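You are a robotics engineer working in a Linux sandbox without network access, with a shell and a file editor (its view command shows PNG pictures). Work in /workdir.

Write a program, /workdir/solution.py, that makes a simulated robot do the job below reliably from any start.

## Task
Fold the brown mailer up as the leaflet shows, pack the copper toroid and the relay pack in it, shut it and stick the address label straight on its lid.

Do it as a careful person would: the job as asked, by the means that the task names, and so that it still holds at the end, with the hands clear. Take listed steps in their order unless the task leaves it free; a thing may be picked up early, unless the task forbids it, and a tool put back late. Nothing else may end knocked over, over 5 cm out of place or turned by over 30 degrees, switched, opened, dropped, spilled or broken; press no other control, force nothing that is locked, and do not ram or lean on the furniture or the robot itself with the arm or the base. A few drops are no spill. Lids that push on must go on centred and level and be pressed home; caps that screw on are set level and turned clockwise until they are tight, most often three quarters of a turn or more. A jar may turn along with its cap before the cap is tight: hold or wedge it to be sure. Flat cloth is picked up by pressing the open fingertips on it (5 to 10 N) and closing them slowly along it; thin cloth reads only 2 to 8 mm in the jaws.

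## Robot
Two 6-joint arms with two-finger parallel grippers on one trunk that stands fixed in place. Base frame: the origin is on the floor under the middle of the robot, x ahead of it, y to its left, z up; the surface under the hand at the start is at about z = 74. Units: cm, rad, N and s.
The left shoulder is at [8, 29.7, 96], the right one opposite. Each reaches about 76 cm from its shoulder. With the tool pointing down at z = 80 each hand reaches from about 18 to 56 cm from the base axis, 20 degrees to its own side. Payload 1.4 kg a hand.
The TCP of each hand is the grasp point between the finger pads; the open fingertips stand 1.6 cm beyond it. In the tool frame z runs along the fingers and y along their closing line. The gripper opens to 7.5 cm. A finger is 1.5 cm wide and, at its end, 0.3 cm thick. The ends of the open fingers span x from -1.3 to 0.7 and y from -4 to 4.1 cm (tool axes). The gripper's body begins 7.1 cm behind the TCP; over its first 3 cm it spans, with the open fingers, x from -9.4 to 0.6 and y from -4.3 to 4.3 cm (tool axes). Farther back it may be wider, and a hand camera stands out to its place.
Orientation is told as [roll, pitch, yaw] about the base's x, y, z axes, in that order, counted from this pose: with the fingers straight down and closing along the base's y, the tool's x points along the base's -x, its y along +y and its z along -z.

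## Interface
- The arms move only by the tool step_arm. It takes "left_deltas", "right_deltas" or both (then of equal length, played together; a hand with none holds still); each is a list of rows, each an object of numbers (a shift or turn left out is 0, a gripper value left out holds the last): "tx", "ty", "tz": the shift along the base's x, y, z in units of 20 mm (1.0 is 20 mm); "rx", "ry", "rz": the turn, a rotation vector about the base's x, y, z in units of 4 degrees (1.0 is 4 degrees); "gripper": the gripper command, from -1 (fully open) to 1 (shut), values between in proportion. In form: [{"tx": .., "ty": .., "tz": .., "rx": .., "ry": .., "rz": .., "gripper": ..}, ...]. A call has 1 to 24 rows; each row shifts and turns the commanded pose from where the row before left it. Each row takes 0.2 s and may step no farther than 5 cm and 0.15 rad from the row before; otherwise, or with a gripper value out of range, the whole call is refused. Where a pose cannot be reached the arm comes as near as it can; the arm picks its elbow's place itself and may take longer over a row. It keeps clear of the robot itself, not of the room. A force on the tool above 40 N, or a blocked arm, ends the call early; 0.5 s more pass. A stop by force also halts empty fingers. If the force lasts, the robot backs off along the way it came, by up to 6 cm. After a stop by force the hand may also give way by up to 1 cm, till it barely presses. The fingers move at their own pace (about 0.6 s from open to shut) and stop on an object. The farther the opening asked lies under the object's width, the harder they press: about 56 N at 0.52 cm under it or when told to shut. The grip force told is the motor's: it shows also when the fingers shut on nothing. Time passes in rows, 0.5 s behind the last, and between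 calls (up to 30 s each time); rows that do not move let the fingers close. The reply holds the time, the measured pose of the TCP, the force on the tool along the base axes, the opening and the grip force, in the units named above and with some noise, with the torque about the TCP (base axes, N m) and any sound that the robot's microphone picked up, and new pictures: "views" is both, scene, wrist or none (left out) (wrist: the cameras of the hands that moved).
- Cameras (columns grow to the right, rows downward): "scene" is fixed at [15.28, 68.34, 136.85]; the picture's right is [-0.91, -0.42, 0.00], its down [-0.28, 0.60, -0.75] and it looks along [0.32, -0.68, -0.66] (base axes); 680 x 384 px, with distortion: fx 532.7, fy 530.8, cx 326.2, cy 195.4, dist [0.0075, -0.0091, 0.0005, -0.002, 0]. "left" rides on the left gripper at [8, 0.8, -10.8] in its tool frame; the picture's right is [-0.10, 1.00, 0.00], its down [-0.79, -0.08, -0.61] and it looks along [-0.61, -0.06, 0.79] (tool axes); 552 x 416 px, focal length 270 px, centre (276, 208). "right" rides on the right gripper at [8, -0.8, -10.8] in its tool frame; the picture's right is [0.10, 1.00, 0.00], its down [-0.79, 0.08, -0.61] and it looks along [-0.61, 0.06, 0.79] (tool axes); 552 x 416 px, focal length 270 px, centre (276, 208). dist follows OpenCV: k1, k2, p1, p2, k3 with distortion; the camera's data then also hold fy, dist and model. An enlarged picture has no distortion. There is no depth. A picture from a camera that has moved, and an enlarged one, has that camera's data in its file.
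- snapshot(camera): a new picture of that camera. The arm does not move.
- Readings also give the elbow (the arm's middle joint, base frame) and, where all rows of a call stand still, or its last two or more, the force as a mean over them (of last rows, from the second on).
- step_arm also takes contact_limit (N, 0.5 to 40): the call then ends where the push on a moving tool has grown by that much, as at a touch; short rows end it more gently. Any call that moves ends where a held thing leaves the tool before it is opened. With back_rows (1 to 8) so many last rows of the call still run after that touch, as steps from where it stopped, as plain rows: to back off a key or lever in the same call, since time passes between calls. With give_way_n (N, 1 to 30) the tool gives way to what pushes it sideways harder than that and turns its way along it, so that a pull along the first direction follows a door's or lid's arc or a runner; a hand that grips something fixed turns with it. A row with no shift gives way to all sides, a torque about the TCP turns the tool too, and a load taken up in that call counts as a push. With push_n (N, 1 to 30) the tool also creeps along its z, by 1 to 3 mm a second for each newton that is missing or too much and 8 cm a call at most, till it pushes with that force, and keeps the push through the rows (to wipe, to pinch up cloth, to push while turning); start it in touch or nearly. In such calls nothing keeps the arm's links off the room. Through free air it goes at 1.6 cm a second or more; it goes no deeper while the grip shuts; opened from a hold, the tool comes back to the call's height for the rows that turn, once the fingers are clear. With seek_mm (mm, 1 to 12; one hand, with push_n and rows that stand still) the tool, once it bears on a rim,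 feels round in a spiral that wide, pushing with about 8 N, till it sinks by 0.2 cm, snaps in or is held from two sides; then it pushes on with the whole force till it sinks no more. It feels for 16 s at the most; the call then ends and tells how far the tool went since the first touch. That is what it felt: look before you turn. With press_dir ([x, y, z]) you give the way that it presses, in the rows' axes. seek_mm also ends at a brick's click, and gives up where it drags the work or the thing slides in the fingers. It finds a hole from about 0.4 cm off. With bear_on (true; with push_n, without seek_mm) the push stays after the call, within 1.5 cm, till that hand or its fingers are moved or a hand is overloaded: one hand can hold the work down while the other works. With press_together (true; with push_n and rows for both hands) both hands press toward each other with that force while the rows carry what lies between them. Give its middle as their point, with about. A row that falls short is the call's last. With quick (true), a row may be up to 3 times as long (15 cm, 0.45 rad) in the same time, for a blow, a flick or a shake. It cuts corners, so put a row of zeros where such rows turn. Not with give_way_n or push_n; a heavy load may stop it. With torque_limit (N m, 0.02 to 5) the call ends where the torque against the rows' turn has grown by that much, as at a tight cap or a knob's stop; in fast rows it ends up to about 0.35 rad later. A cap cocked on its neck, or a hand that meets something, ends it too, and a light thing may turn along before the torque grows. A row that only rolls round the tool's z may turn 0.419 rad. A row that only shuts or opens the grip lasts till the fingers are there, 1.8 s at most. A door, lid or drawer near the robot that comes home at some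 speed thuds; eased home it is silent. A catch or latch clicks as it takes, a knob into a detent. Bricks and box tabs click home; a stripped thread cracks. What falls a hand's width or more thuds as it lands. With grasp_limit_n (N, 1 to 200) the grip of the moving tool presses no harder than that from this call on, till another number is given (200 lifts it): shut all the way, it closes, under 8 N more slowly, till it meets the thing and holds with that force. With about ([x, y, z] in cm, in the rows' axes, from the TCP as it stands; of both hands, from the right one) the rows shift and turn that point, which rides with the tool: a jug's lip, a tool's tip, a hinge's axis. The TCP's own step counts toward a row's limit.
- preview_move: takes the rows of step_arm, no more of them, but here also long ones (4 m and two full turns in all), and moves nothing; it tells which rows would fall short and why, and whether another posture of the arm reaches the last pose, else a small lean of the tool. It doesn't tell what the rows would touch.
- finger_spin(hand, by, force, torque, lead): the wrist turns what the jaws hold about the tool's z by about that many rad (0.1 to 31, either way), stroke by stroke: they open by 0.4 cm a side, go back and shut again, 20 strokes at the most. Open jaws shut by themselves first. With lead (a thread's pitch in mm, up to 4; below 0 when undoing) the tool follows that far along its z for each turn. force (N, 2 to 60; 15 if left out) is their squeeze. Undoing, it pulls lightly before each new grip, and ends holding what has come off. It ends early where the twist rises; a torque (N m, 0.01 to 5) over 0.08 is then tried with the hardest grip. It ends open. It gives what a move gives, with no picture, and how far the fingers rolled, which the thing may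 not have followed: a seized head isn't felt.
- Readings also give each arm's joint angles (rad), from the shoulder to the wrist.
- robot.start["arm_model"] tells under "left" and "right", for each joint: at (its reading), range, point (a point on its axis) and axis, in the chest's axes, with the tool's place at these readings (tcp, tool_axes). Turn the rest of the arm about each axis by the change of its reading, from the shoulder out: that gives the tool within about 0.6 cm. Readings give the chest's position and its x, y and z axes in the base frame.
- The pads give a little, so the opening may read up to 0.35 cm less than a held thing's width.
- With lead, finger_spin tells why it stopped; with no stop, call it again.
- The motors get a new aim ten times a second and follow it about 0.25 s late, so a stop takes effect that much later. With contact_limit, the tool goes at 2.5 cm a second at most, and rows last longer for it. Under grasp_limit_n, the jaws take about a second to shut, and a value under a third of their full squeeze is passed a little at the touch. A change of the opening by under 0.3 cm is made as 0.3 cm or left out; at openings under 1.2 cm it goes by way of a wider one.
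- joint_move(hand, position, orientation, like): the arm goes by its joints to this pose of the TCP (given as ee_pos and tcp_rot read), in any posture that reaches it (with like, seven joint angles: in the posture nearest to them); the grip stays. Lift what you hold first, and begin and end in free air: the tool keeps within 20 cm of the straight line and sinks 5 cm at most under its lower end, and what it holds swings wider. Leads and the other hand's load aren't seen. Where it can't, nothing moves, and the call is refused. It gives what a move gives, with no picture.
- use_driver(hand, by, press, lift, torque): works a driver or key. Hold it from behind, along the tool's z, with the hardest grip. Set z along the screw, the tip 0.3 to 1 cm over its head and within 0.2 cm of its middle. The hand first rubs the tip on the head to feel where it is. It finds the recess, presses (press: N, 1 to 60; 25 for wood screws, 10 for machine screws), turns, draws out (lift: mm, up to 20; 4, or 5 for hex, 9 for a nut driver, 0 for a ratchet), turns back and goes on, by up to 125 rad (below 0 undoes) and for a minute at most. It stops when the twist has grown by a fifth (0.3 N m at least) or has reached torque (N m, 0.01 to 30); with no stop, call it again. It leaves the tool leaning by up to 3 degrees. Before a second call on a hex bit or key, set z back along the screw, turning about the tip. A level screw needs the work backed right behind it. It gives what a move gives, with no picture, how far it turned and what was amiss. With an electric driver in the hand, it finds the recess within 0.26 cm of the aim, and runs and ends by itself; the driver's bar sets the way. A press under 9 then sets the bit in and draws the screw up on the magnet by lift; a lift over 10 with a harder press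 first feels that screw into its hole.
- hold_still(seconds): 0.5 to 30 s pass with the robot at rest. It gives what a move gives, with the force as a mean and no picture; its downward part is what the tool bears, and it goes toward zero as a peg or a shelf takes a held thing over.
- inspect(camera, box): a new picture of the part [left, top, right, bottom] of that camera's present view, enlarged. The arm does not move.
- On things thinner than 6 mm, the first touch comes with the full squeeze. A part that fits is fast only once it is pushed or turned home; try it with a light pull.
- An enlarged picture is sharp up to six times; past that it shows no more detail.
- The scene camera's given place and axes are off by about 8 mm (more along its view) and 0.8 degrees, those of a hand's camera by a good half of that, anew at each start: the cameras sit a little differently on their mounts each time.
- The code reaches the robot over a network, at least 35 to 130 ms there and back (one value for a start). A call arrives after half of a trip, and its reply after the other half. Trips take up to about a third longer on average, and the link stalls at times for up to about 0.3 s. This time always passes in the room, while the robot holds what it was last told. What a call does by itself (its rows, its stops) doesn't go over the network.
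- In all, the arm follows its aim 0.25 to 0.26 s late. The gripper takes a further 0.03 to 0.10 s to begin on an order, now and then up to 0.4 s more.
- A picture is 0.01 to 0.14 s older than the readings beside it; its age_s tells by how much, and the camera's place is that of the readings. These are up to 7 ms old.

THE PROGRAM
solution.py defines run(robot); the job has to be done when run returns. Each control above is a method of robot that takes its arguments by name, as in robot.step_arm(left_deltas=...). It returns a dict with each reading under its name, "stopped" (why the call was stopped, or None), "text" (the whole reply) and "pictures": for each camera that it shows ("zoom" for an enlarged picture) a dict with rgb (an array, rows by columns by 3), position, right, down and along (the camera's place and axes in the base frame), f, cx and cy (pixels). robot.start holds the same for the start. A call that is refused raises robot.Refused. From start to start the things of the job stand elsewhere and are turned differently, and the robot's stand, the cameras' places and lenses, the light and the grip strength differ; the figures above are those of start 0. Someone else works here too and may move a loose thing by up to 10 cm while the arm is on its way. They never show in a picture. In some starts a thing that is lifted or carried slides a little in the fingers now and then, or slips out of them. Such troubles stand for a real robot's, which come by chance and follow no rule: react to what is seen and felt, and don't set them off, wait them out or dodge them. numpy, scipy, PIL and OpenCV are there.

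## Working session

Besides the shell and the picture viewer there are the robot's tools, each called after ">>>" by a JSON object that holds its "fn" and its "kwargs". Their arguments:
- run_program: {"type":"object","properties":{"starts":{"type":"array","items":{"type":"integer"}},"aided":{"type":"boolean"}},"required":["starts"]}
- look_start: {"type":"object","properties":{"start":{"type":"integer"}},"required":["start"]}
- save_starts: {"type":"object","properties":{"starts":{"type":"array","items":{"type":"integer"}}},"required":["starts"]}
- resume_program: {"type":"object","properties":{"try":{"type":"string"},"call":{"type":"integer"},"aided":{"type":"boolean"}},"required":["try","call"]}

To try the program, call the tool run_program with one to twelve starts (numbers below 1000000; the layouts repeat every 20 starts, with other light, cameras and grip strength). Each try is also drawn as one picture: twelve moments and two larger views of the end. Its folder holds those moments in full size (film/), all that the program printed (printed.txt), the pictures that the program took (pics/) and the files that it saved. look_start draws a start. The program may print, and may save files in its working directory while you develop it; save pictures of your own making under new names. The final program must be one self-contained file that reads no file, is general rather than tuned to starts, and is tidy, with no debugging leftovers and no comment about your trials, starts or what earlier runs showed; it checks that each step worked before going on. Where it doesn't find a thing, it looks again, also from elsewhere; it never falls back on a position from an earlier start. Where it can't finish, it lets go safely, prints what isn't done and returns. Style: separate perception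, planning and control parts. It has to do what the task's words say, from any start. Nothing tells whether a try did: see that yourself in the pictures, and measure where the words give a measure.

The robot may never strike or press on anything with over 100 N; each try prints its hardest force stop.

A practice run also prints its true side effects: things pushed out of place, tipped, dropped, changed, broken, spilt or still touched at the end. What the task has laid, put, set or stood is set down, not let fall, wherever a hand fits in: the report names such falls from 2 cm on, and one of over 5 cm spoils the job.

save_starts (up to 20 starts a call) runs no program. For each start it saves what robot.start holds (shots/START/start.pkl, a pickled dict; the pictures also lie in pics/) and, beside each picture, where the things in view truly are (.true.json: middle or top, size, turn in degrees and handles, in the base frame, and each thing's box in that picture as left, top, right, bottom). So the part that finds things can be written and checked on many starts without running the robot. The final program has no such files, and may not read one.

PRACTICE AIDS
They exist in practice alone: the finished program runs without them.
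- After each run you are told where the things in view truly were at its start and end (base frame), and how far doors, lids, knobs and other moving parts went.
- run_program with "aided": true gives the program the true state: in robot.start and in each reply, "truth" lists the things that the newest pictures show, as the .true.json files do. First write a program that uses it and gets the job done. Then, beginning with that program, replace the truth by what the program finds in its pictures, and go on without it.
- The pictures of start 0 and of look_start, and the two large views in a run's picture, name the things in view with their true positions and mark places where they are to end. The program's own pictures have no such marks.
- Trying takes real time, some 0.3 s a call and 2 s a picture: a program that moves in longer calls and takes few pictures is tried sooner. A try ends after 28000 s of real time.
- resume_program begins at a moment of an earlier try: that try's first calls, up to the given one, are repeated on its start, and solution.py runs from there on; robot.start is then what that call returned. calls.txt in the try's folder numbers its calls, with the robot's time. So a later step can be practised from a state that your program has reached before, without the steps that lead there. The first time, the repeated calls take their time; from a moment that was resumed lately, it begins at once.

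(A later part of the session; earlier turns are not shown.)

```bash
cd /workdir && cat src/36_pushes.py src/40_control.py
```

```text
def _finger_surface():
    """Points over the finger on the tool's +y side, with the jaws shut."""
    points = []
    for back in np.r_[np.arange(0, 3, 0.25), np.arange(3, 7.3, 0.5)]:
        low, high, thickness = finger_section(back)
        points += [(x, y, TIP - back) for x in np.linspace(low, high, 3 + int(2 * (high - low))) for y in (0, thickness)]
    return np.array(points)


FINGER_SURFACE = _finger_surface()


def leaning(side, back, camera):
    """Tool axes with the wrist so many degrees toward the mailer's right and toward its front."""
    return aimed(Z + X * math.tan(rad(side)) - Y * math.tan(rad(back)), camera)


class Stage:
    """A moment of a push: hinge angles (degrees), the fingertip's spot on the panel, the tool's axes, the force,
    and how far the finger stays off the panel."""

    def __init__(self, angles, spot, axes, force=0.0, off=0.0):
        self.angles, self.spot, self.axes, self.force, self.off = angles, vec(*spot), axes, force, off

    def toward(self, other, share):
        mix = lambda a, b: a + (b - a) * share
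        return Stage({name: mix(angle, other.angles[name]) for name, angle in self.angles.items()},
                     mix(self.spot, other.spot), blend(pose(rotation=self.axes), pose(rotation=other.axes), share)[:3, :3],
                     mix(self.force, other.force), mix(self.off, other.off))


class Push:
    """Turns panels by pushing on the outside of one of them with a finger, while the other hand holds the mailer."""

    def __init__(self, hand, panel, angles, stages, returns, anchors, width=0.0, finger=0, reach_in=4.5):
        """`returns` are the stages on the way back; `finger` picks one of the open fingers by its side of the tool."""
        self.hand, self.panel, self.rest, self.stages, self.returns = hand, panel, angles, stages, returns
        self.anchors, self.width, self.hold, self.reach_in = anchors, width, None, reach_in
        self.tip = vec(0, finger * width / 2, TIP)
        self.surface = np.vstack([(FINGER_SURFACE + Y * width / 2) * [1, side, 1] for side in ([finger] if finger else (-1, 1))])

    def angles(self, stage):
        return {**self.rest, **{name: rad(angle) for name, angle in stage.angles.items()}}

    def normal(self, stage):
        return panel_poses(self.angles(stage))[self.panel][:3, 2]

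    def step(self, stage, more=0.0):
        """The step at which the finger lies against the panel, by its tip or by its face."""
        panel = panel_poses(self.angles(stage))[self.panel]
        tool = placed(stage.axes, apply(panel, vec(*stage.spot, 0)), self.tip)
        local = apply(inv(panel) @ tool, self.surface)
        through = np.where(inside_polygon(PANELS[self.panel][3], local), local[:, 2], -np.inf)
        first = np.argmax(through)
        return Step(pose(-panel[:3, 2] * (through[first] + stage.off)) @ tool, self.width,
                    panel[:3, 2] * (stage.force + more), self.surface[first])

    def between(self, a, b, stride=0.9):
        """The stages after a up to b, one for each row."""
        tips = [apply(self.step(a.toward(b, share)).target, self.tip) for share in (0, 0.5, 1)]
        count = math.ceil(max(np.linalg.norm(np.diff(tips, axis=0), axis=1).sum() / stride,
                              np.linalg.norm(rotvec(a.axes @ b.axes.T)) / 0.06, 1))
        return [a.toward(b, (i + 1) / count) for i in range(count)]

    def drawn_back(self, stage, share=1.0):
        return self.step(stage).target @ pose(-Z * self.reach_in * share)

    def fits(self, room, frame, _):
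        """Whether both hands have room with the mailer in this frame; chooses the holding hand's pose."""
        stages = self.stages[:1] + [a.toward(b, share) for a, b in zip(self.stages, self.stages[1:]) for share in (0.5, 1)]
        stroke = [self.step(stage) for stage in stages]
        ends = [Step(self.drawn_back(stage), self.width) for stage in (self.stages[0], self.returns[-1])]
        if not room.allows(self.hand, [step.within(frame) for step in stroke + ends], None):
            return False
        swept = []
        for stage, step in zip(stages, stroke):
            points = {name: apply(frame, mailer_points(self.angles(stage), names)) for name, names in
                      (("own", [self.panel]), ("rest", [name for name in PANEL_NAMES if name != self.panel]))}
            swept += [cloud[cloud[:, 2] > TABLE_Z + 0.6] for cloud in points.values()]
            postures = room.postures(self.hand, frame @ step.target, self.width)
            if (card_gap(postures, swept[-1], slice(None)) < 0.2 or card_gap(postures, swept[-2], slice(FINGER_BALLS, None)) < 0.4):
                return False
        holder = OTHER[self.hand]
        self.hold = choose_hold(room, holder, frame, press_poses(holder, self.anchors, frame), -Z * PRESS, stroke + ends,
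                                np.vstack(swept))
        return self.hold is not None


def card_gap(postures, card, balls):
    """Least distance from some of a hand's balls to these points of card."""
    return (cKDTree(card).query(postures.centres[balls])[0] - postures.radii[balls]).min() if len(card) else np.inf


def back_wall_pushes(angles, start, end, hands=HANDS):
    """The ways to lift the back wall over by the side edge of the tuck."""
    for lean, back in ((48, 20), (48, 35), (48, 45)):
        for hand in hands:
            s = SIDES[hand]
            stage = lambda wall, force, off=0.0: Stage(
                {"back": wall, "lid": 9 * force, "tuck": 2 * force}, (5.6 * s, 21),
                leaning(s * lean, np.interp(wall, [20, 80], [back, 0]), -Y), force, off)
            stages = [stage(start, 0, 0 if start < 20 else 1.5)]
            stages += [stage(wall, 0.9) for wall in np.linspace(start + 12, end, math.ceil((end - start) / 30))]
            anchors = [(-7 * s, -2), (-7.8 * s, -3)] if start < 20 else [(-u * s, -2.5) for u in (12, 13.5, 16.5)]
            yield Push(hand, "tuck", angles, stages, [stage(0.56 * end, 0, 0.8)], anchors)


def ear_pushes(name, angles, end=150):
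    """The ways to sweep an ear round until it nearly lies on its wall."""
    hand, wall = name.split()[:2]
    s, start = SIDES[hand], deg(angles[name])
    if wall == "front":
        spot, ways = (11.9 * s, -6.7), [(42, (12, 10, 5, 0), (0,) * 4), (42, (8, 5, 0, 0), (15, 15, 10, 0)), (38, (3, 0, 0, -5), (0,) * 4)]
    else:
        spot, ways = (11.9 * s, 6.6), [(50, (0, 22, 34, 30), (100, 100, 95, 20)), (46, (0, 15, 26, 24), (90, 90, 60, 5))]
    for side, *courses in ways:
        def stage(ear, force, off=0.0):
            back, turn = (np.interp(ear, [10, 45, 90, 135], course) for course in courses)
            return Stage({name: ear, wall: 78 + 6 * force * math.cos(rad(ear))}, spot,
                         leaning(s * side, back, s * heading(rad(-s * turn))), force, off)
        stages = [stage(start, 0, 1.2)] + [stage(ear, np.interp(ear, [30, 90], [2.2, 1.6]))
                                           for ear in np.linspace(start + 25, end, math.ceil((end - start) / 32))]
        yield Push(hand, name, angles, stages, [stage(115, 0), stage(0.55 * end, 0, 0.7)], [(-u * s, -0.5) for u in (0, 2, 4, 6)])
# ---------------------------------------------------------------- control

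JOINT_SLACK = rad([0.06, 0.07, 0.08, 0.15, 0.15, 0.4])
JOINT_FRICTION = rad([0.4, 1.2, 1.0, 0.75, 0.8, 0.8])  # how far each joint trails its command
JOINT_DELAY = vec(0, 0, 0, 0.9, 0.9, 0.8)  # rows by which the wrist follows later than the arm


class Arm:
    """One arm: turns true tool poses into commands, with its errors and friction allowed for."""

    def __init__(self, start, hand, belief):
        self.hand, self.belief = hand, belief
        self.kinematics = Kinematics(start, hand)
        self.drive, self.trim, self.lead, self.q = np.zeros(6), np.zeros(6), np.zeros(6), None
        self.friction = np.array([JOINT_FRICTION, JOINT_FRICTION])
        self.width = OPEN
        self.read(start)
        self.command = self.reading
        self.aim = self.sent = self.q
        self.nominal_mount = self.mount = inv(self.reading) @ Picture(start["pictures"][hand], hand).read

    def read(self, reply):
        self.reading, self.q_before = read_pose(reply, self.hand), self.q
        self.q = self.kinematics.solve(self.reading, self.kinematics.angles(reply))[0]
        self.opening = reply[self.hand + "_grip_width"]

    def basis(self, q):
        return error_basis(self.kinematics, q, self.drive)

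    def true_pose(self, q):
        return twisted(self.kinematics.chain(q)[0], self.belief.arm_error(self.hand, self.basis(q)))

    @property
    def tool(self):
        return self.true_pose(self.q)

    @property
    def goal(self):
        return self.true_pose(self.aim)

    @property
    def miss(self):
        """How far the fingertips are from their aim."""
        tips = [[0, s * self.width / 2, TIP] for s in (-1, 1)]
        read, aimed = (apply(self.kinematics.chain(q)[0], tips) for q in (self.q, self.aim))
        return np.linalg.norm(read - aimed, axis=1).max()

    def joints_for(self, target, seed):
        """Joint readings at which the tool is truly at the target, and the miss in cm."""
        q = seed
        for _ in range(2):
            error = self.belief.arm_error(self.hand, self.basis(q))
            q, miss = self.kinematics.solve(twisted(target, -error), q)
        return q, miss

    def learn_friction(self):
        """After a move in free air: takes each joint's lag as its friction in that direction."""
        lag = (self.sent - self.q) * np.sign(self.drive)
        moved = (np.abs(self.drive) > 0.99) & (np.abs(self.q - self.q_before) > rad(0.15))
        side, joint = (self.drive > 0).astype(int)[moved], np.flatnonzero(moved)
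        self.friction[side, joint] = np.clip(lag[moved], 0.2 * JOINT_FRICTION[moved], 2 * JOINT_FRICTION[moved])

    def correct(self):
        """Sets the leads so that the next row takes out what is left of the last move's error."""
        error = self.aim - self.q
        off = np.abs(error) > JOINT_SLACK
        onward = off & (error * self.drive > 0)
        self.trim = np.where(onward, np.clip(self.trim + 0.9 * error, -JOINT_FRICTION * 1.5, JOINT_FRICTION * 1.5),
                             np.where(off, 0, self.trim))
        self.drive = np.where(off, np.sign(error), self.drive)

    def rows(self, path):
        """The commands for a list of steps, and one more in which the wrist comes to rest."""
        angles = [self.aim]
        for step in path:
            q, miss = self.joints_for(step.target, angles[-1])
            if miss > 0.3:
                raise Trouble(f"out of the {self.hand} arm's reach")
            angles.append(q)
        moves = np.diff(angles + angles[-1:] * 2, axis=0)
        ahead = JOINT_DELAY * (moves[:-1] + moves[1:]) / 2
        ahead[0] += JOINT_DELAY * moves[0] / 2
        rows = []
        for step, q, extra in zip(path + path[-1:], angles[1:] + angles[-1:], ahead):
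            self.width = self.width if step.width is None else step.width
            rows.append(self.row(q, step.force, step.at, extra))
        return rows

    def row(self, q, force=None, at=None, ahead=0.0):
        """The next command on the way to these joint angles, while pushing with a force."""
        lead = np.zeros(6) if force is None else self.kinematics.lead(q, force, at)
        drive = np.clip(self.drive + (q - self.aim + 0.2 * (lead - self.lead)) / rad(0.05), -1, 1)
        self.trim = np.where(drive * self.drive > 0, self.trim, 0) * np.exp(-np.abs(q - self.aim) / rad(15))
        self.drive, self.aim, self.lead = drive, q, lead
        q = q + 0.8 * drive * np.where(drive > 0, self.friction[1], self.friction[0]) + self.trim + lead + ahead
        self.sent = q
        target = self.kinematics.chain(np.clip(q, *(self.kinematics.limits + [0.004, -0.004]).T))[0]
        distance, angle = gap(self.command, target)
        target = blend(self.command, target, min(1.0, 4.9 / max(distance, 1e-9), 0.148 / max(angle, 1e-9)))
        shift = (target[:3, 3] - self.command[:3, 3]) / 2
        turn = deg(rotvec(target[:3, :3] @ self.command[:3, :3].T)) / 4
        self.command = target
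        row = dict(zip(("tx", "ty", "tz", "rx", "ry", "rz"), map(float, np.r_[shift, turn])))
        row["gripper"] = float(np.clip(1 - 2 * self.width / OPEN, -1, 1))
        return row


class Rig:
    """The robot: both arms and the cameras."""

    def __init__(self, robot):
        self.robot, self.belief = robot, Belief()
        self.arms = {hand: Arm(robot.start, hand, self.belief) for hand in HANDS}
        self.room = Room({hand: arm.kinematics for hand, arm in self.arms.items()})
        self.reply = robot.start

    def send(self, rows, **options):
        self.reply = self.robot.step_arm(**{hand + "_deltas": r for hand, r in rows.items()}, **options)
        for arm in self.arms.values():
            arm.read(self.reply)
        if "out of reach" in self.reply["text"]:
            raise Trouble("a move fell short")
        if self.reply["stopped"]:
            print("stopped:", self.reply["stopped"])
            for hand in rows:
                self.arms[hand].command, self.arms[hand].aim = self.arms[hand].reading, self.arms[hand].q
        return not self.reply["stopped"]

    def play(self, paths, **options):
        """Plays lists of steps, one for each hand, together."""
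        count = max(map(len, paths.values()))
        for first in range(0, count, 23):
            part = range(first, min(first + 23, count))
            if not self.send({hand: self.arms[hand].rows([path[min(i, len(path) - 1)] for i in part])
                              for hand, path in paths.items()}, **options):
                return False
        return True

    def line(self, start, end, speed=2.5, **step):
        distance, angle = gap(start, end)
        count = max(1, math.ceil(max(distance / speed, angle / min(0.1, speed * 0.06))))
        return [Step(blend(start, end, (i + 1) / count), **step) for i in range(count)]

    def go(self, speed=2.5, width=None, force=None, rest=0, **targets):
        """Straight moves of one or both hands."""
        return self.play({hand: self.line(self.arms[hand].goal, target, speed, width=width, force=force)
                          + [Step(target, width, force)] * rest for hand, target in targets.items()})

    def follow(self, route, widths):
        """Moves through a list of joint angles for each hand, at the greatest allowed pace."""
        paths = {hand: [] for hand in HANDS}
        for start, end in zip(route, route[1:]):
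            for stage in sweep(self.room, start, end, 3.5, 0.11):
                for hand in HANDS:
                    paths[hand].append(Step(stage[hand], widths.get(hand)))
        moved = [hand for hand in HANDS if hand in widths or any(np.any(way[hand] != route[0][hand]) for way in route)]
        return self.play({hand: paths[hand] for hand in moved})

    def travel(self, widths=None, **targets):
        """Takes one or both hands through free air to these poses."""
        card = apply(self.belief.box, mailer_points(self.belief.angles))
        jaws = {hand: (widths or {}).get(hand, arm.width) for hand, arm in self.arms.items()}
        route = plan_route(self.room, {hand: arm.goal for hand, arm in self.arms.items()}, targets, jaws, card)
        if not self.follow(route, widths or {}):
            raise Trouble("a hand met something on its way")

    def settle(self, *hands, within=0.08, tries=4):
        """In free air: corrects the hands until their fingertips are where they were sent."""
        for attempt in range(tries):
            arms = [self.arms[hand] for hand in hands if self.arms[hand].miss > within]
            if not arms:
                break
            for arm in arms:
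                if attempt:
                    arm.correct()
                else:
                    arm.learn_friction()
                    arm.trim = np.zeros(6)
            self.send({arm.hand: [arm.row(arm.aim) for _ in range(2)] for arm in arms})

    def wrap_picture(self, data, source):
        picture = Picture(data, source)
        if source != "scene":
            arm = self.arms[source]
            picture.tool, picture.basis, picture.mount = arm.reading, arm.basis(arm.q), arm.mount
        self.belief.place_camera(picture)
        return picture

    def picture(self, source, box=None):
        if box is None:
            return self.wrap_picture(self.robot.snapshot(camera=source)["pictures"][source], source)
        reply = self.robot.inspect(camera=source, box=[int(v) for v in box])
        return self.wrap_picture(reply["pictures"]["zoom"], source)
```

```bash
cd /workdir && cat src/50_folding.py exp/dev.py exp/skills.py exp/e36.py exp/e38.py
```

```text
# ---------------------------------------------------------------- control: working on the card


class Bench:
    """Both hands at work on the mailer."""

    def __init__(self, rig):
        self.rig, self.belief, self.room, self.arms = rig, rig.belief, rig.room, rig.arms

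    def play(self, frame, options=None, **paths):
        if not self.rig.play({hand: [step.within(frame) for step in path] for hand, path in paths.items()}, **options or {}):
            raise Trouble("a hand was stopped")

    def standing_card(self, frame, without=None):
        """Points of the panels that stand clear of the table."""
        points = mailer_points(self.belief.angles, [name for name in PANEL_NAMES if not without or name not in family(without)])
        return apply(frame, points[points[:, 2] > 0.6])

    def nudged(self, shift, turn):
        """Notes that the mailer may have slid by so many cm and degrees."""
        self.belief.loosen("box", [shift, shift, 0, 0, 0, rad(turn)])

    def look(self, *hands):
        for hand in hands:
            self.belief.hand_moved(hand)
        return fit_mailer(self.belief, [self.rig.picture(hand) for hand in hands], (20, 12, 8, 5, 3, 3))

    def choose(self, ways, name):
        frame = self.belief.box
        card = self.standing_card(frame, name)
        plan = next((way for way in ways if way.fits(self.room, frame, card)), None)
        if plan is None:
            raise Trouble(f"no room to fold the {name}")
        return plan

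    def drag(self, goal):
        """Slides the blank to a new place."""
        start, card = self.belief.box, self.standing_card(np.eye(4))
        plan = next((way for way in drags(start, goal, self.belief.angles) if way.fits(self.room, card)), None)
        if plan is None:
            raise Trouble("no room to slide the mailer")
        at = lambda hand, share: plan.tool(hand, plan.holds[hand], share)
        self.rig.travel(dict.fromkeys(HANDS, 0), **{hand: raised(plan.holds[hand], 1.5) for hand in HANDS})
        ways = {hand: at(hand, 1)[:3, 3] - at(hand, 0)[:3, 3] for hand in HANDS}
        count = math.ceil(max(np.linalg.norm(way) for way in ways.values()) / 0.9)
        pulls = {hand: 3 * way / max(np.linalg.norm(way), 1) - Z * plan.PRESS for hand, way in ways.items()}
        self.rig.play({hand: touch_down(plan.holds[hand], plan.PRESS) + [
            Step(at(hand, (i + 1) / count), force=pulls[hand]) for i in range(count)] for hand in HANDS})
        lags = lambda: {hand: (apply(at(hand, 1), [0, 0, TIP]) - self.tip(hand, np.eye(4))) * [1, 1, 0] for hand in HANDS}
        pulls = {hand: pulls[hand] + 2 * lag for hand, lag in lags().items()}
        self.rig.play({hand: [Step(at(hand, 1), force=pulls[hand])] * 2 for hand in HANDS})
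        lag = np.mean(list(lags().values()), 0)
        self.let_go(*HANDS)
        self.belief.mean[self.belief.part["box"][[0, 1, 5]]] = [*(goal[:2, 3] - lag[:2]), math.atan2(goal[1, 0], goal[0, 0])]
        self.nudged(0.6, 3)
        self.look(*HANDS)

    def tip(self, hand, frame, own=(0, 0, TIP)):
        """Where a point of the tool is, in the mailer's frame."""
        return apply(inv(frame) @ self.arms[hand].tool, own)

    def stand_on(self, plan, frame, start, at):
        """Touches down gently; returns the press to ask for so that the force read comes to the plan's."""
        gentle = plan.PRESS - 7
        self.play(frame, **{plan.hand: touch_down(start, gentle, at)})
        return float(np.clip(plan.PRESS + gentle - self.rig.reply[plan.hand + "_wrist_force"][2], gentle, plan.PRESS + 2))

    def catch_edge(self, plan, frame):
        """Levels the two fingertips by trial until shutting them catches a flat edge; returns the tool's pose."""
        hand, tilt = plan.hand, rad(-0.7)
        self.rig.go(speed=1, **{hand: frame @ raised(plan.start(0, tilt), 0.7)})
        self.rig.settle(hand, within=0.06)
        press = self.stand_on(plan, frame, plan.start(0, tilt), plan.middle)
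        opened = self.tip(hand, frame)
        for _ in range(8):
            step = lambda width: Step(plan.start(0, tilt), width, -Z * press, plan.middle)
            self.play(frame, dict(grasp_limit_n=13), **{hand: [step(6.0)] * 5})
            drift = (self.tip(hand, frame) - opened) @ plan.edge.out
            print('   tilt %.1f w %.2f f %.1f drift %.2f' % (deg(tilt), self.arms[hand].opening, self.rig.reply[hand + '_finger_force'], drift), self.rig.reply[hand + '_wrist_force'],
                  self.tip(hand, frame, plan.catching)[2].round(2), self.tip(hand, frame, plan.standing)[2].round(2))
            if self.arms[hand].opening > 6.55:
                break
            tilt += rad(0.6 if drift > 0 else -0.9)
            self.play(frame, **{hand: [step(OPEN)] * 2})
        return plan.start(0, tilt), press

    def pinch(self, plan):
        """Raises a panel's edge with one hand."""
        hand, name, other = plan.hand, plan.edge.name, OTHER[plan.hand]
        self.rig.travel({hand: OPEN}, **{hand: self.belief.box @ raised(plan.start(0), 3.5), other: rest_pose(other)})
        self.look(hand)
        frame, angle = self.belief.box, max(self.belief.angles[name], 0)
        rolls = np.linspace(0, plan.roll, math.ceil(plan.roll / rad(2.5)) + 1)
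        if angle < rad(4):
            start, press = self.catch_edge(plan, frame)
            path = plan.rolling(start, rolls[1:], press + 2)
        else:
            start = plan.start(angle, rad(0.7))
            self.rig.go(speed=1, **{hand: frame @ raised(start, 0.7)})
            press = self.stand_on(plan, frame, start, plan.standing)
            path = plan.rolling(start, [0, 0, 0], press) + plan.rolling(start, rolls, press + 2)
        self.play(frame, dict(grasp_limit_n=13), **{hand: path})
        self.note("rolled", plan, frame)
        self.open_pinch(hand, frame, path[-1])
        self.belief.expect(name, deg(angle) + 12, 8)
        self.look(hand)

    def fold_over(self, plan, end, dwell=0):
        """Pushes a raised panel over to an angle, so that its crease takes a set."""
        hand, holder, edge, frame = plan.hand, OTHER[plan.hand], plan.edge, self.belief.box
        start = self.belief.angles[edge.name]
        depth = min(plan.DEPTH, edge.length * math.sin(start) - 0.4)
        self.rig.travel(dict.fromkeys(HANDS, 0), **{hand: frame @ plan.tool(start, -1.5, 1.0), holder: frame @ raised(plan.hold, 2)})
        path = [Step(plan.tool(start, depth * k, beyond)) for k, beyond in ((0, 0.9), (1, 0.9), (1, 0.7), (1, 0.4), (1, 0.1))]
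        path += [Step(plan.tool(start, depth), force=-edge.out * push) for push in (1.5, 3)]
        self.play(frame, **{hand: path, holder: [Step(raised(plan.hold, 1))] + touch_down(plan.hold, PRESS)})
        angles = np.r_[np.arange(deg(start) + 5, 55, 5), np.arange(max(60, deg(start) + 5), end, 9), end]
        extra = 0.0
        for part in np.split(angles, np.searchsorted(angles, [65, 100, 130])):
            path = [Step(plan.tool(rad(a), depth), force=edge.direction(rad(a + 90)) * edge.moment / (edge.length - depth)
                         - edge.out * (np.interp(a, [30, 70], [3, 0]) + extra * math.sin(rad(a))) - Z * np.interp(a, [140, 175], [0, 5]))
                    for a in part]
            if path:
                self.play(frame, **{hand: path})
                lag = self.tip(hand, frame, plan.corner) - apply(path[-1].target, plan.corner)
                extra += 1.5 * (lag @ edge.out) * (part[-1] > 80)
                print('   at', part[-1], 'lag', lag @ edge.out, lag[2], {AB(AL(n)): v for n, v in peek(self.rig, edge.hinge, 12).items() if abs(v) > 1.5})
        if dwell:
            self.rig.robot.hold_still(seconds=dwell)
        self.note("folded", plan, frame)
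        path = [Step(plan.tool(rad(a), depth)) for a in np.arange(end - 14, 75, -14)]
        self.play(frame, **{hand: path + [Step(pose(edge.out * 0.5 * k + Z * 0.9 * k) @ path[-1].target) for k in (1, 2, 3)]})
        self.nudged(0.2, 1)
        self.belief.expect(edge.name, 0.56 * end, 7)

    def take_hold(self, plan, **goals):
        """Presses the holding hand on the mailer, unless it is there already; the other hand goes to its goal."""
        holder, frame = OTHER[plan.hand], self.belief.box
        holding = gap(self.arms[holder].goal, frame @ plan.hold)[0] < 0.5
        widths = dict.fromkeys(goals, plan.width)
        if not holding:
            self.release(holder)
            widths[holder], goals[holder] = 0, frame @ raised(plan.hold, 2)
        if goals:
            self.rig.travel(widths, **goals)
        if not holding:
            self.play(frame, **{holder: [Step(raised(plan.hold, 1))] + touch_down(plan.hold, PRESS)})

    def release(self, *hands):
        """Lifts those of these hands that press on something."""
        pressing = [hand for hand in hands if self.arms[hand].lead.any()]
        if pressing:
            self.let_go(*pressing)

    def reach_in(self, plan):
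        first = plan.stages[0]
        self.play(self.belief.box, **{plan.hand: [Step(plan.drawn_back(first, share)) for share in (0.75, 0.5, 0.3, 0.15, 0, 0)]})

    def push(self, plan, dwell=0):
        self.release(plan.hand)
        self.take_hold(plan, **{plan.hand: self.belief.box @ plan.drawn_back(plan.stages[0])})
        self.reach_in(plan)
        self.sweep(plan, dwell)

    def get_under_lid(self, pinch, push):
        """One hand lifts the flat back wall a little by its ear, and the other slips a finger under the tuck."""
        self.rig.travel({pinch.hand: OPEN, push.hand: 0}, **{pinch.hand: self.belief.box @ raised(pinch.start(0), 3.5),
                                                             push.hand: self.belief.box @ push.drawn_back(push.stages[0])})
        self.look(*HANDS)
        frame = self.belief.box
        start, press = self.catch_edge(pinch, frame)
        path = pinch.rolling(start, rad([0, 2, 4, 6, 8]), press + 2)
        self.play(frame, dict(grasp_limit_n=13), **{pinch.hand: path})
        self.reach_in(push)
        held = self.arms[pinch.hand].opening > 6.3
        self.note("under", push, frame)
        self.open_pinch(pinch.hand, frame, path[-1])
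        return held

    def open_pinch(self, hand, frame, last):
        self.play(frame, dict(grasp_limit_n=200), **{hand: [Step(last.target, OPEN, last.force * k, last.at) for k in (1, 1, 0.5, 0)]
                                                     + [Step(raised(last.target, z)) for z in (0.5, 1.5, 3)]})
        self.nudged(0.4, 2)

    def sweep(self, plan, dwell=0):
        """Carries out a push from its first stage on; the holding hand stays down."""
        hand, frame = plan.hand, self.belief.box
        more = 0.0
        for a, b in zip(plan.stages, plan.stages[1:]):
            stages = plan.between(a, b)
            for _ in range(3):
                path = [plan.step(stage, more) for stage in stages]
                self.play(frame, **{hand: path})
                lag = apply(path[-1].target, plan.tip) - self.tip(hand, frame, plan.tip)
                more, stages = np.clip(more + 1.2 * lag @ plan.normal(b), -1, 5), [b]
                if abs(lag @ plan.normal(b)) < 0.45:
                    break
            print('   at', [round(a) for a in b.angles.values()], 'lag', lag, 'more %.1f' % more, {AB(AL(n)): v for n, v in peek(self.rig, (0, 3, 3), 16).items() if abs(v) > 1.5})
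        if dwell:
            self.rig.robot.hold_still(seconds=dwell)
        self.note("pushed", plan, frame)
        stages = plan.stages[-1:] + plan.returns
        self.play(frame, **{hand: [plan.step(stage) for a, b in zip(stages, stages[1:]) for stage in plan.between(a, b, 2.0)]
                                  + [Step(plan.drawn_back(stages[-1], share)) for share in (0.2, 0.5, 1)]})
        self.nudged(0.2, 1)
        for name, angle in stages[-1].angles.items():
            if abs(rad(angle) - self.belief.angles[name]) > rad(3):
                self.belief.expect(name, angle, 8)

    def let_go(self, *hands, height=3):
        goals = {hand: self.arms[hand].goal for hand in hands}
        self.rig.play({hand: [Step(goal, force=-Z * press) for press in (5, 0)] + [Step(raised(goal, z)) for z in (0.5, 1.5, height)]
                       for hand, goal in goals.items()})

    def crease(self, name, end, dwell=0):
        for _ in range(5):
            if self.belief.angles[name] > rad(16):
                break
            self.pinch(self.choose(pinches(name), name))
        else:
            raise Trouble(f"the {name} did not come up")
        plan = self.choose(folds(name), name)
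        self.fold_over(plan, end, dwell)
        self.let_go(OTHER[plan.hand])
        self.look(*HANDS)

    def note(self, *_):
        pass
import pickle,time,os
np.set_printoptions(precision=2,suppress=True,linewidth=200)
def down(p,yaw=0,pitch=0,roll=0):
    return pose(p,rot(Z*rad(yaw))@rot(Y*rad(pitch))@rot(X*rad(roll))@TOOL_DOWN)
class Spy:
    """counts calls, keeps the newest truth"""
    def __init__(s,robot,n=0): s.r=robot; s.n=n; s.start=robot.start; s.Refused=robot.Refused; s.truth={}; s.eat(robot.start)
    def eat(s,r):
        s.fresh={t['name'].replace('brown mailer ',''):t for t in (r.get('truth') or [])}; s.truth.update(s.fresh)
    def __getattr__(s,name):
        def f(**k):
            s.n+=1; r=getattr(s.r,name)(**k); s.eat(r)
            for l in r['text'].split('\n'):
                if name not in('inspect','snapshot') and l.strip() and not l.startswith(('time','left_','right_','chest','truth','picture','stops so far','left joints','right joints')): print('   [%d] %s'%(s.n,l[:260]))
            return r
        return f
def state_of(rig):
    return dict(n=rig.robot.n,mean=rig.belief.mean,cov=rig.belief.cov,start=rig.first,arms={h:{k:v for k,v in a.__dict__.items() if k not in('belief','kinematics')} for h,a in rig.arms.items()},extra=getattr(rig,'extra',{}))
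def checkpoint(rig,name):
    pickle.dump(state_of(rig),open(name+'.pkl','wb')); print('CHECKPOINT',name,'call',rig.robot.n)
def make_rig(robot,path=None):
    if path is None:
        rig=Rig(Spy(robot)); rig.first={k:v for k,v in robot.start.items()}; return rig
    st=pickle.load(open('/workdir/runs/'+path+'.pkl','rb')); spy=Spy(robot,st['n']); spy.start=st['start']
    rig=Rig(spy); rig.first=st['start']; rig.belief.mean=st['mean']; rig.belief.cov=st['cov']; rig.extra=st['extra']
    for h,a in rig.arms.items(): a.__dict__.update(st['arms'][h])
    return rig
def overlay(rig,p,name):
    im=cv2.cvtColor(p.rgb,cv2.COLOR_RGB2BGR).copy(); poses=OUTLINE.placed(rig.belief)[0]
    for t,(_,_,_,c) in zip(poses,PANELS.values()):
        cv2.polylines(im,[(p.project(apply(t,c))*16).astype('i4')],True,(0,255,0),1,cv2.LINE_AA,4)
    cv2.imwrite(name+'.png',im)
def true_box(rig):
    m=rig.robot.truth['brown mailer']; return pose(m['centre'][:2]+[74],rot(Z*rad(m['yaw'])))
SHOT=[0]
def shot(rig,tag='',at=(0,3,3),r=17,hands=()):
    if 'sc' not in rig.__dict__: rig.sc=rig.wrap_picture(rig.first['pictures']['scene'],'scene')
    c=apply(rig.belief.box,at); u=rig.sc.project(c); w=r*rig.sc.f/np.linalg.norm(c-rig.sc.pose[:3,3]); S=rig.sc.size
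    p=rig.picture('scene',[max(0,u[0]-w*1.4),max(0,u[1]-w*.8),min(S[0],u[0]+w*1.4),min(S[1],u[1]+w*.8)])
    SHOT[0]+=1; cv2.imwrite('s%02d_%s.png'%(SHOT[0],tag),p.rgb[...,::-1]); fr=dict(rig.robot.fresh)
    for h in hands:
        q=rig.picture(h); cv2.imwrite('s%02d_%s_%s.png'%(SHOT[0],tag,h),q.rgb[...,::-1]); fr.update(rig.robot.fresh)
    m=fr.get('brown mailer',{}); ab=lambda n:''.join(w[0] for w in n.split()) if n not in('lid',) else n
    print(SHOT[0],tag,m.get('centre'),m.get('yaw'),m.get('tilt'),' '.join('%s=%d'%(ab(n),t['now']) for n,t in sorted(fr.items()) if 'now' in t and abs(t['now'])>.6))
    return p
def terr(rig,h):
    a=rig.arms[h]; return np.r_[a.tool[:3,3]-a.goal[:3,3],deg(rotvec(a.tool[:3,:3]@a.goal[:3,:3].T))]
def calibrate_dev(rig):
    m=rig.robot.truth['brown mailer']; c=np.array(m['centre']); rig.belief.set_flat(c,rad(m['yaw']),.1)
    rig.go(left=down([32,40,96]),right=down([32,-40,96]))
    for h,s in SIDES.items():
        arm=rig.arms[h]; rig.go(**{h:down([36,-s*30,92])})
        p=rig.picture(h,[166,135,386,235]); mt=find_fingertips(p,arm.nominal_mount); print(h,'mount shift',(mt@inv(arm.nominal_mount))[:3,3]); arm.mount=mt
        for d,yaw,pitch,roll in [([5,-10,14],0,0,0),([3,-4,10],50,-25,0),([0,0,10],-20,-25,20),([0,-4,9],30,0,-25),([3,-9,8],80,-10,0),([3,0,8],0,-20,0)]:
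            rig.go(**{h:down(c+[d[0],s*d[1],d[2]],s*yaw,pitch,s*roll)},rest=2); rig.belief.hand_moved(h)
            e=terr(rig,h); p=rig.picture(h); t0=arm.tool; n=fit_mailer(rig.belief,[p]); print(h,n,'track',e,'innov',arm.tool[:3,3]-t0[:3,3],deg(gap(arm.tool,t0)[1]).round(2))
        overlay(rig,p,'cal_'+h); rig.go(**{h:down([32,-s*35,94])})
    p=rig.picture('scene'); print('scene',fit_mailer(rig.belief,[p],(10,6,4,3,3))); overlay(rig,p,'cal_scene'); print(rig.belief.mean[rig.belief.part['box']])

def tp(rig,p,yaw=0,pitch=0,roll=0,at=(0,0,TIP),M=None):
    """tool pose with its point `at` on box-frame point p; yaw 0 = camera toward the front wall; pitch<0: points toward -x_tool side; """
    M=rig.belief.box if M is None else M
    R=M[:3,:3]@rot(Z*rad(90))@down(0,yaw,pitch,roll)[:3,:3]
    return pose(apply(M,p)-R@np.array(at,float),R)
def tipin(rig,h,at=(0,0,TIP),M=None):
    return apply(inv(rig.belief.box if M is None else M)@rig.arms[h].tool,at)

def peek(rig,at=(0,0,2),r=12):
    """true angles only"""
    if 'sc' not in rig.__dict__: rig.sc=rig.wrap_picture(rig.first['pictures']['scene'],'scene')
    c=apply(rig.belief.box,at); u=rig.sc.project(c); w=r*rig.sc.f/np.linalg.norm(c-rig.sc.pose[:3,3]); S=rig.sc.size
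    rig.robot.inspect(camera='scene',box=[int(v) for v in (max(0,u[0]-w*1.4),max(0,u[1]-w*.8),min(S[0],u[0]+w*1.4),min(S[1],u[1]+w*.8))])
    return {n:t['now'] for n,t in rig.robot.fresh.items() if 'now' in t}
AL=lambda n:n.replace(' wall top',' top').replace(' lid wing',' wing').replace(' wall','').replace(' flap','')
AB=lambda n:''.join(w[0] for w in n.replace('wing','g').split()) if ' ' in n else n
class Dev(Bench):
    cheat=True
    def look(s,*hands,tag='look'):
        rig=s.rig; pics=[]; fr={}
        for h in hands:
            rig.belief.hand_moved(h); pics.append(rig.picture(h)); fr.update(rig.robot.fresh)
        SHOT[0]+=1
        pickle.dump(dict(pics=[{k:v for k,v in p.__dict__.items() if k not in('smooth','warmth')} for p in pics],mean=rig.belief.mean,cov=rig.belief.cov,truth=fr),open('k%02d_%s.pkl'%(SHOT[0],tag),'wb'))
        T={AL(n):t['now'] for n,t in fr.items() if 'now' in t}
        if s.cheat:
            for n,v in T.items():
                if n in HINGES and abs(v-deg(rig.belief.angles[n]))>1: rig.belief.expect(n,v,1)
        n=fit_mailer(rig.belief,pics,(20,12,8,5,3,3))
        for p in pics: overlay(rig,p,'s%02d_%s_%s'%(SHOT[0],tag,p.source))
        m=fr.get('brown mailer',{}); b=rig.belief.mean[rig.belief.part['box']]; A=rig.belief.angles
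        print(SHOT[0],tag,'n',n,'box %.2f %.2f %.1f'%(b[0],b[1],deg(b[5])),'true',m.get('centre'),m.get('yaw'),m.get('tilt'),' '.join('%s=%d/%d'%(AB(n),v,deg(A.get(n,9))) for n,v in sorted(T.items()) if abs(v)>.6 or abs(A.get(n,9))>.02),'t',rig.reply['time'])
        return n
    def truth(s,tag='',at=(0,3,3),r=17,hands=()):
        rig=s.rig; shot(rig,tag,at,r,hands); T={AL(n):t['now'] for n,t in rig.robot.fresh.items() if 'now' in t}
        for n,v in T.items():
            if n in HINGES and abs(v-deg(rig.belief.angles[n]))>1: rig.belief.expect(n,v,1)
        return T
    def note(s,tag,plan,frame):
        if not hasattr(plan,'edge'): return s.truth(tag)
        T={AL(n):v for n,v in peek(s.rig,plan.edge.hinge,7).items()}
        print('  ',tag,plan.edge.name,plan.hand,'true',T.get(plan.edge.name),'w',s.arms[plan.hand].opening,'roll',deg(getattr(plan,'roll',0)).round(),'up',-plan.axes[:,2], 'hold',None if getattr(plan,'hold',None) is None else apply(plan.hold,[0,0,TIP]))
def moved(b,x,y,yaw): b.drag(pose((x,y,74),rot(Z*rad(yaw))))
def raise_(b,name):
    for _ in range(5):
        if b.belief.angles[name]>rad(16): return
        b.pinch(b.choose(pinches(name),name))
def run(robot):
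    rig=make_rig(robot,'060_start14/back'); b=Dev(rig); A=lambda:rig.belief.angles
    for side in ('right','left'):
        for wall in ('back','front'):
            n='%s %s ear'%(side,wall); b.push(b.choose(ear_pushes(n,A()),n),2); b.truth(n.replace(' ','_'),(0,0,3),12)
        b.release(*HANDS); b.look(*HANDS); checkpoint(rig,side+'_ears')
def run(robot):
    rig=make_rig(robot,'064_start14/right_ears'); b=Dev(rig); A=lambda:rig.belief.angles; n='left front ear'; h='left'
    for r in (1.45,2.6):
        plan=b.choose(ear_pushes(n,A()),n)
        for s in plan.stages+plan.returns: s.spot[1]=-4.55-r
        b.take_hold(plan,**{h:rig.belief.box@plan.drawn_back(plan.stages[0])}); b.reach_in(plan); F=rig.belief.box; a=rig.arms[h]
        st=[s for s0,s1 in zip(plan.stages[:3],plan.stages[1:4]) for s in plan.between(s0,s1,.7)]
        for s in st[:9]:
            step=plan.step(s); b.play(F,**{h:[step]}); T=peek(rig,(-8,-3,2),10)
            print('ear %d'%s.angles[n],'aim',apply(step.target,plan.tip),'tip',b.tip(h,F,plan.tip),'at',step.at,'sent-q',deg(a.sent-a.q).round(1),rig.reply[h+'_wrist_force'],T.get('left front ear'),T.get('front wall'))
            if T.get('left front ear',0)>45: break
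        p=rig.picture(h); overlay(rig,p,'own%d'%r); p=rig.picture('right'); overlay(rig,p,'other%d'%r)
        b.play(F,**{h:[plan.step(plan.stages[0])]*2+[Step(plan.drawn_back(plan.stages[0],k)) for k in (.3,.6,1)]}); b.truth('x')
```

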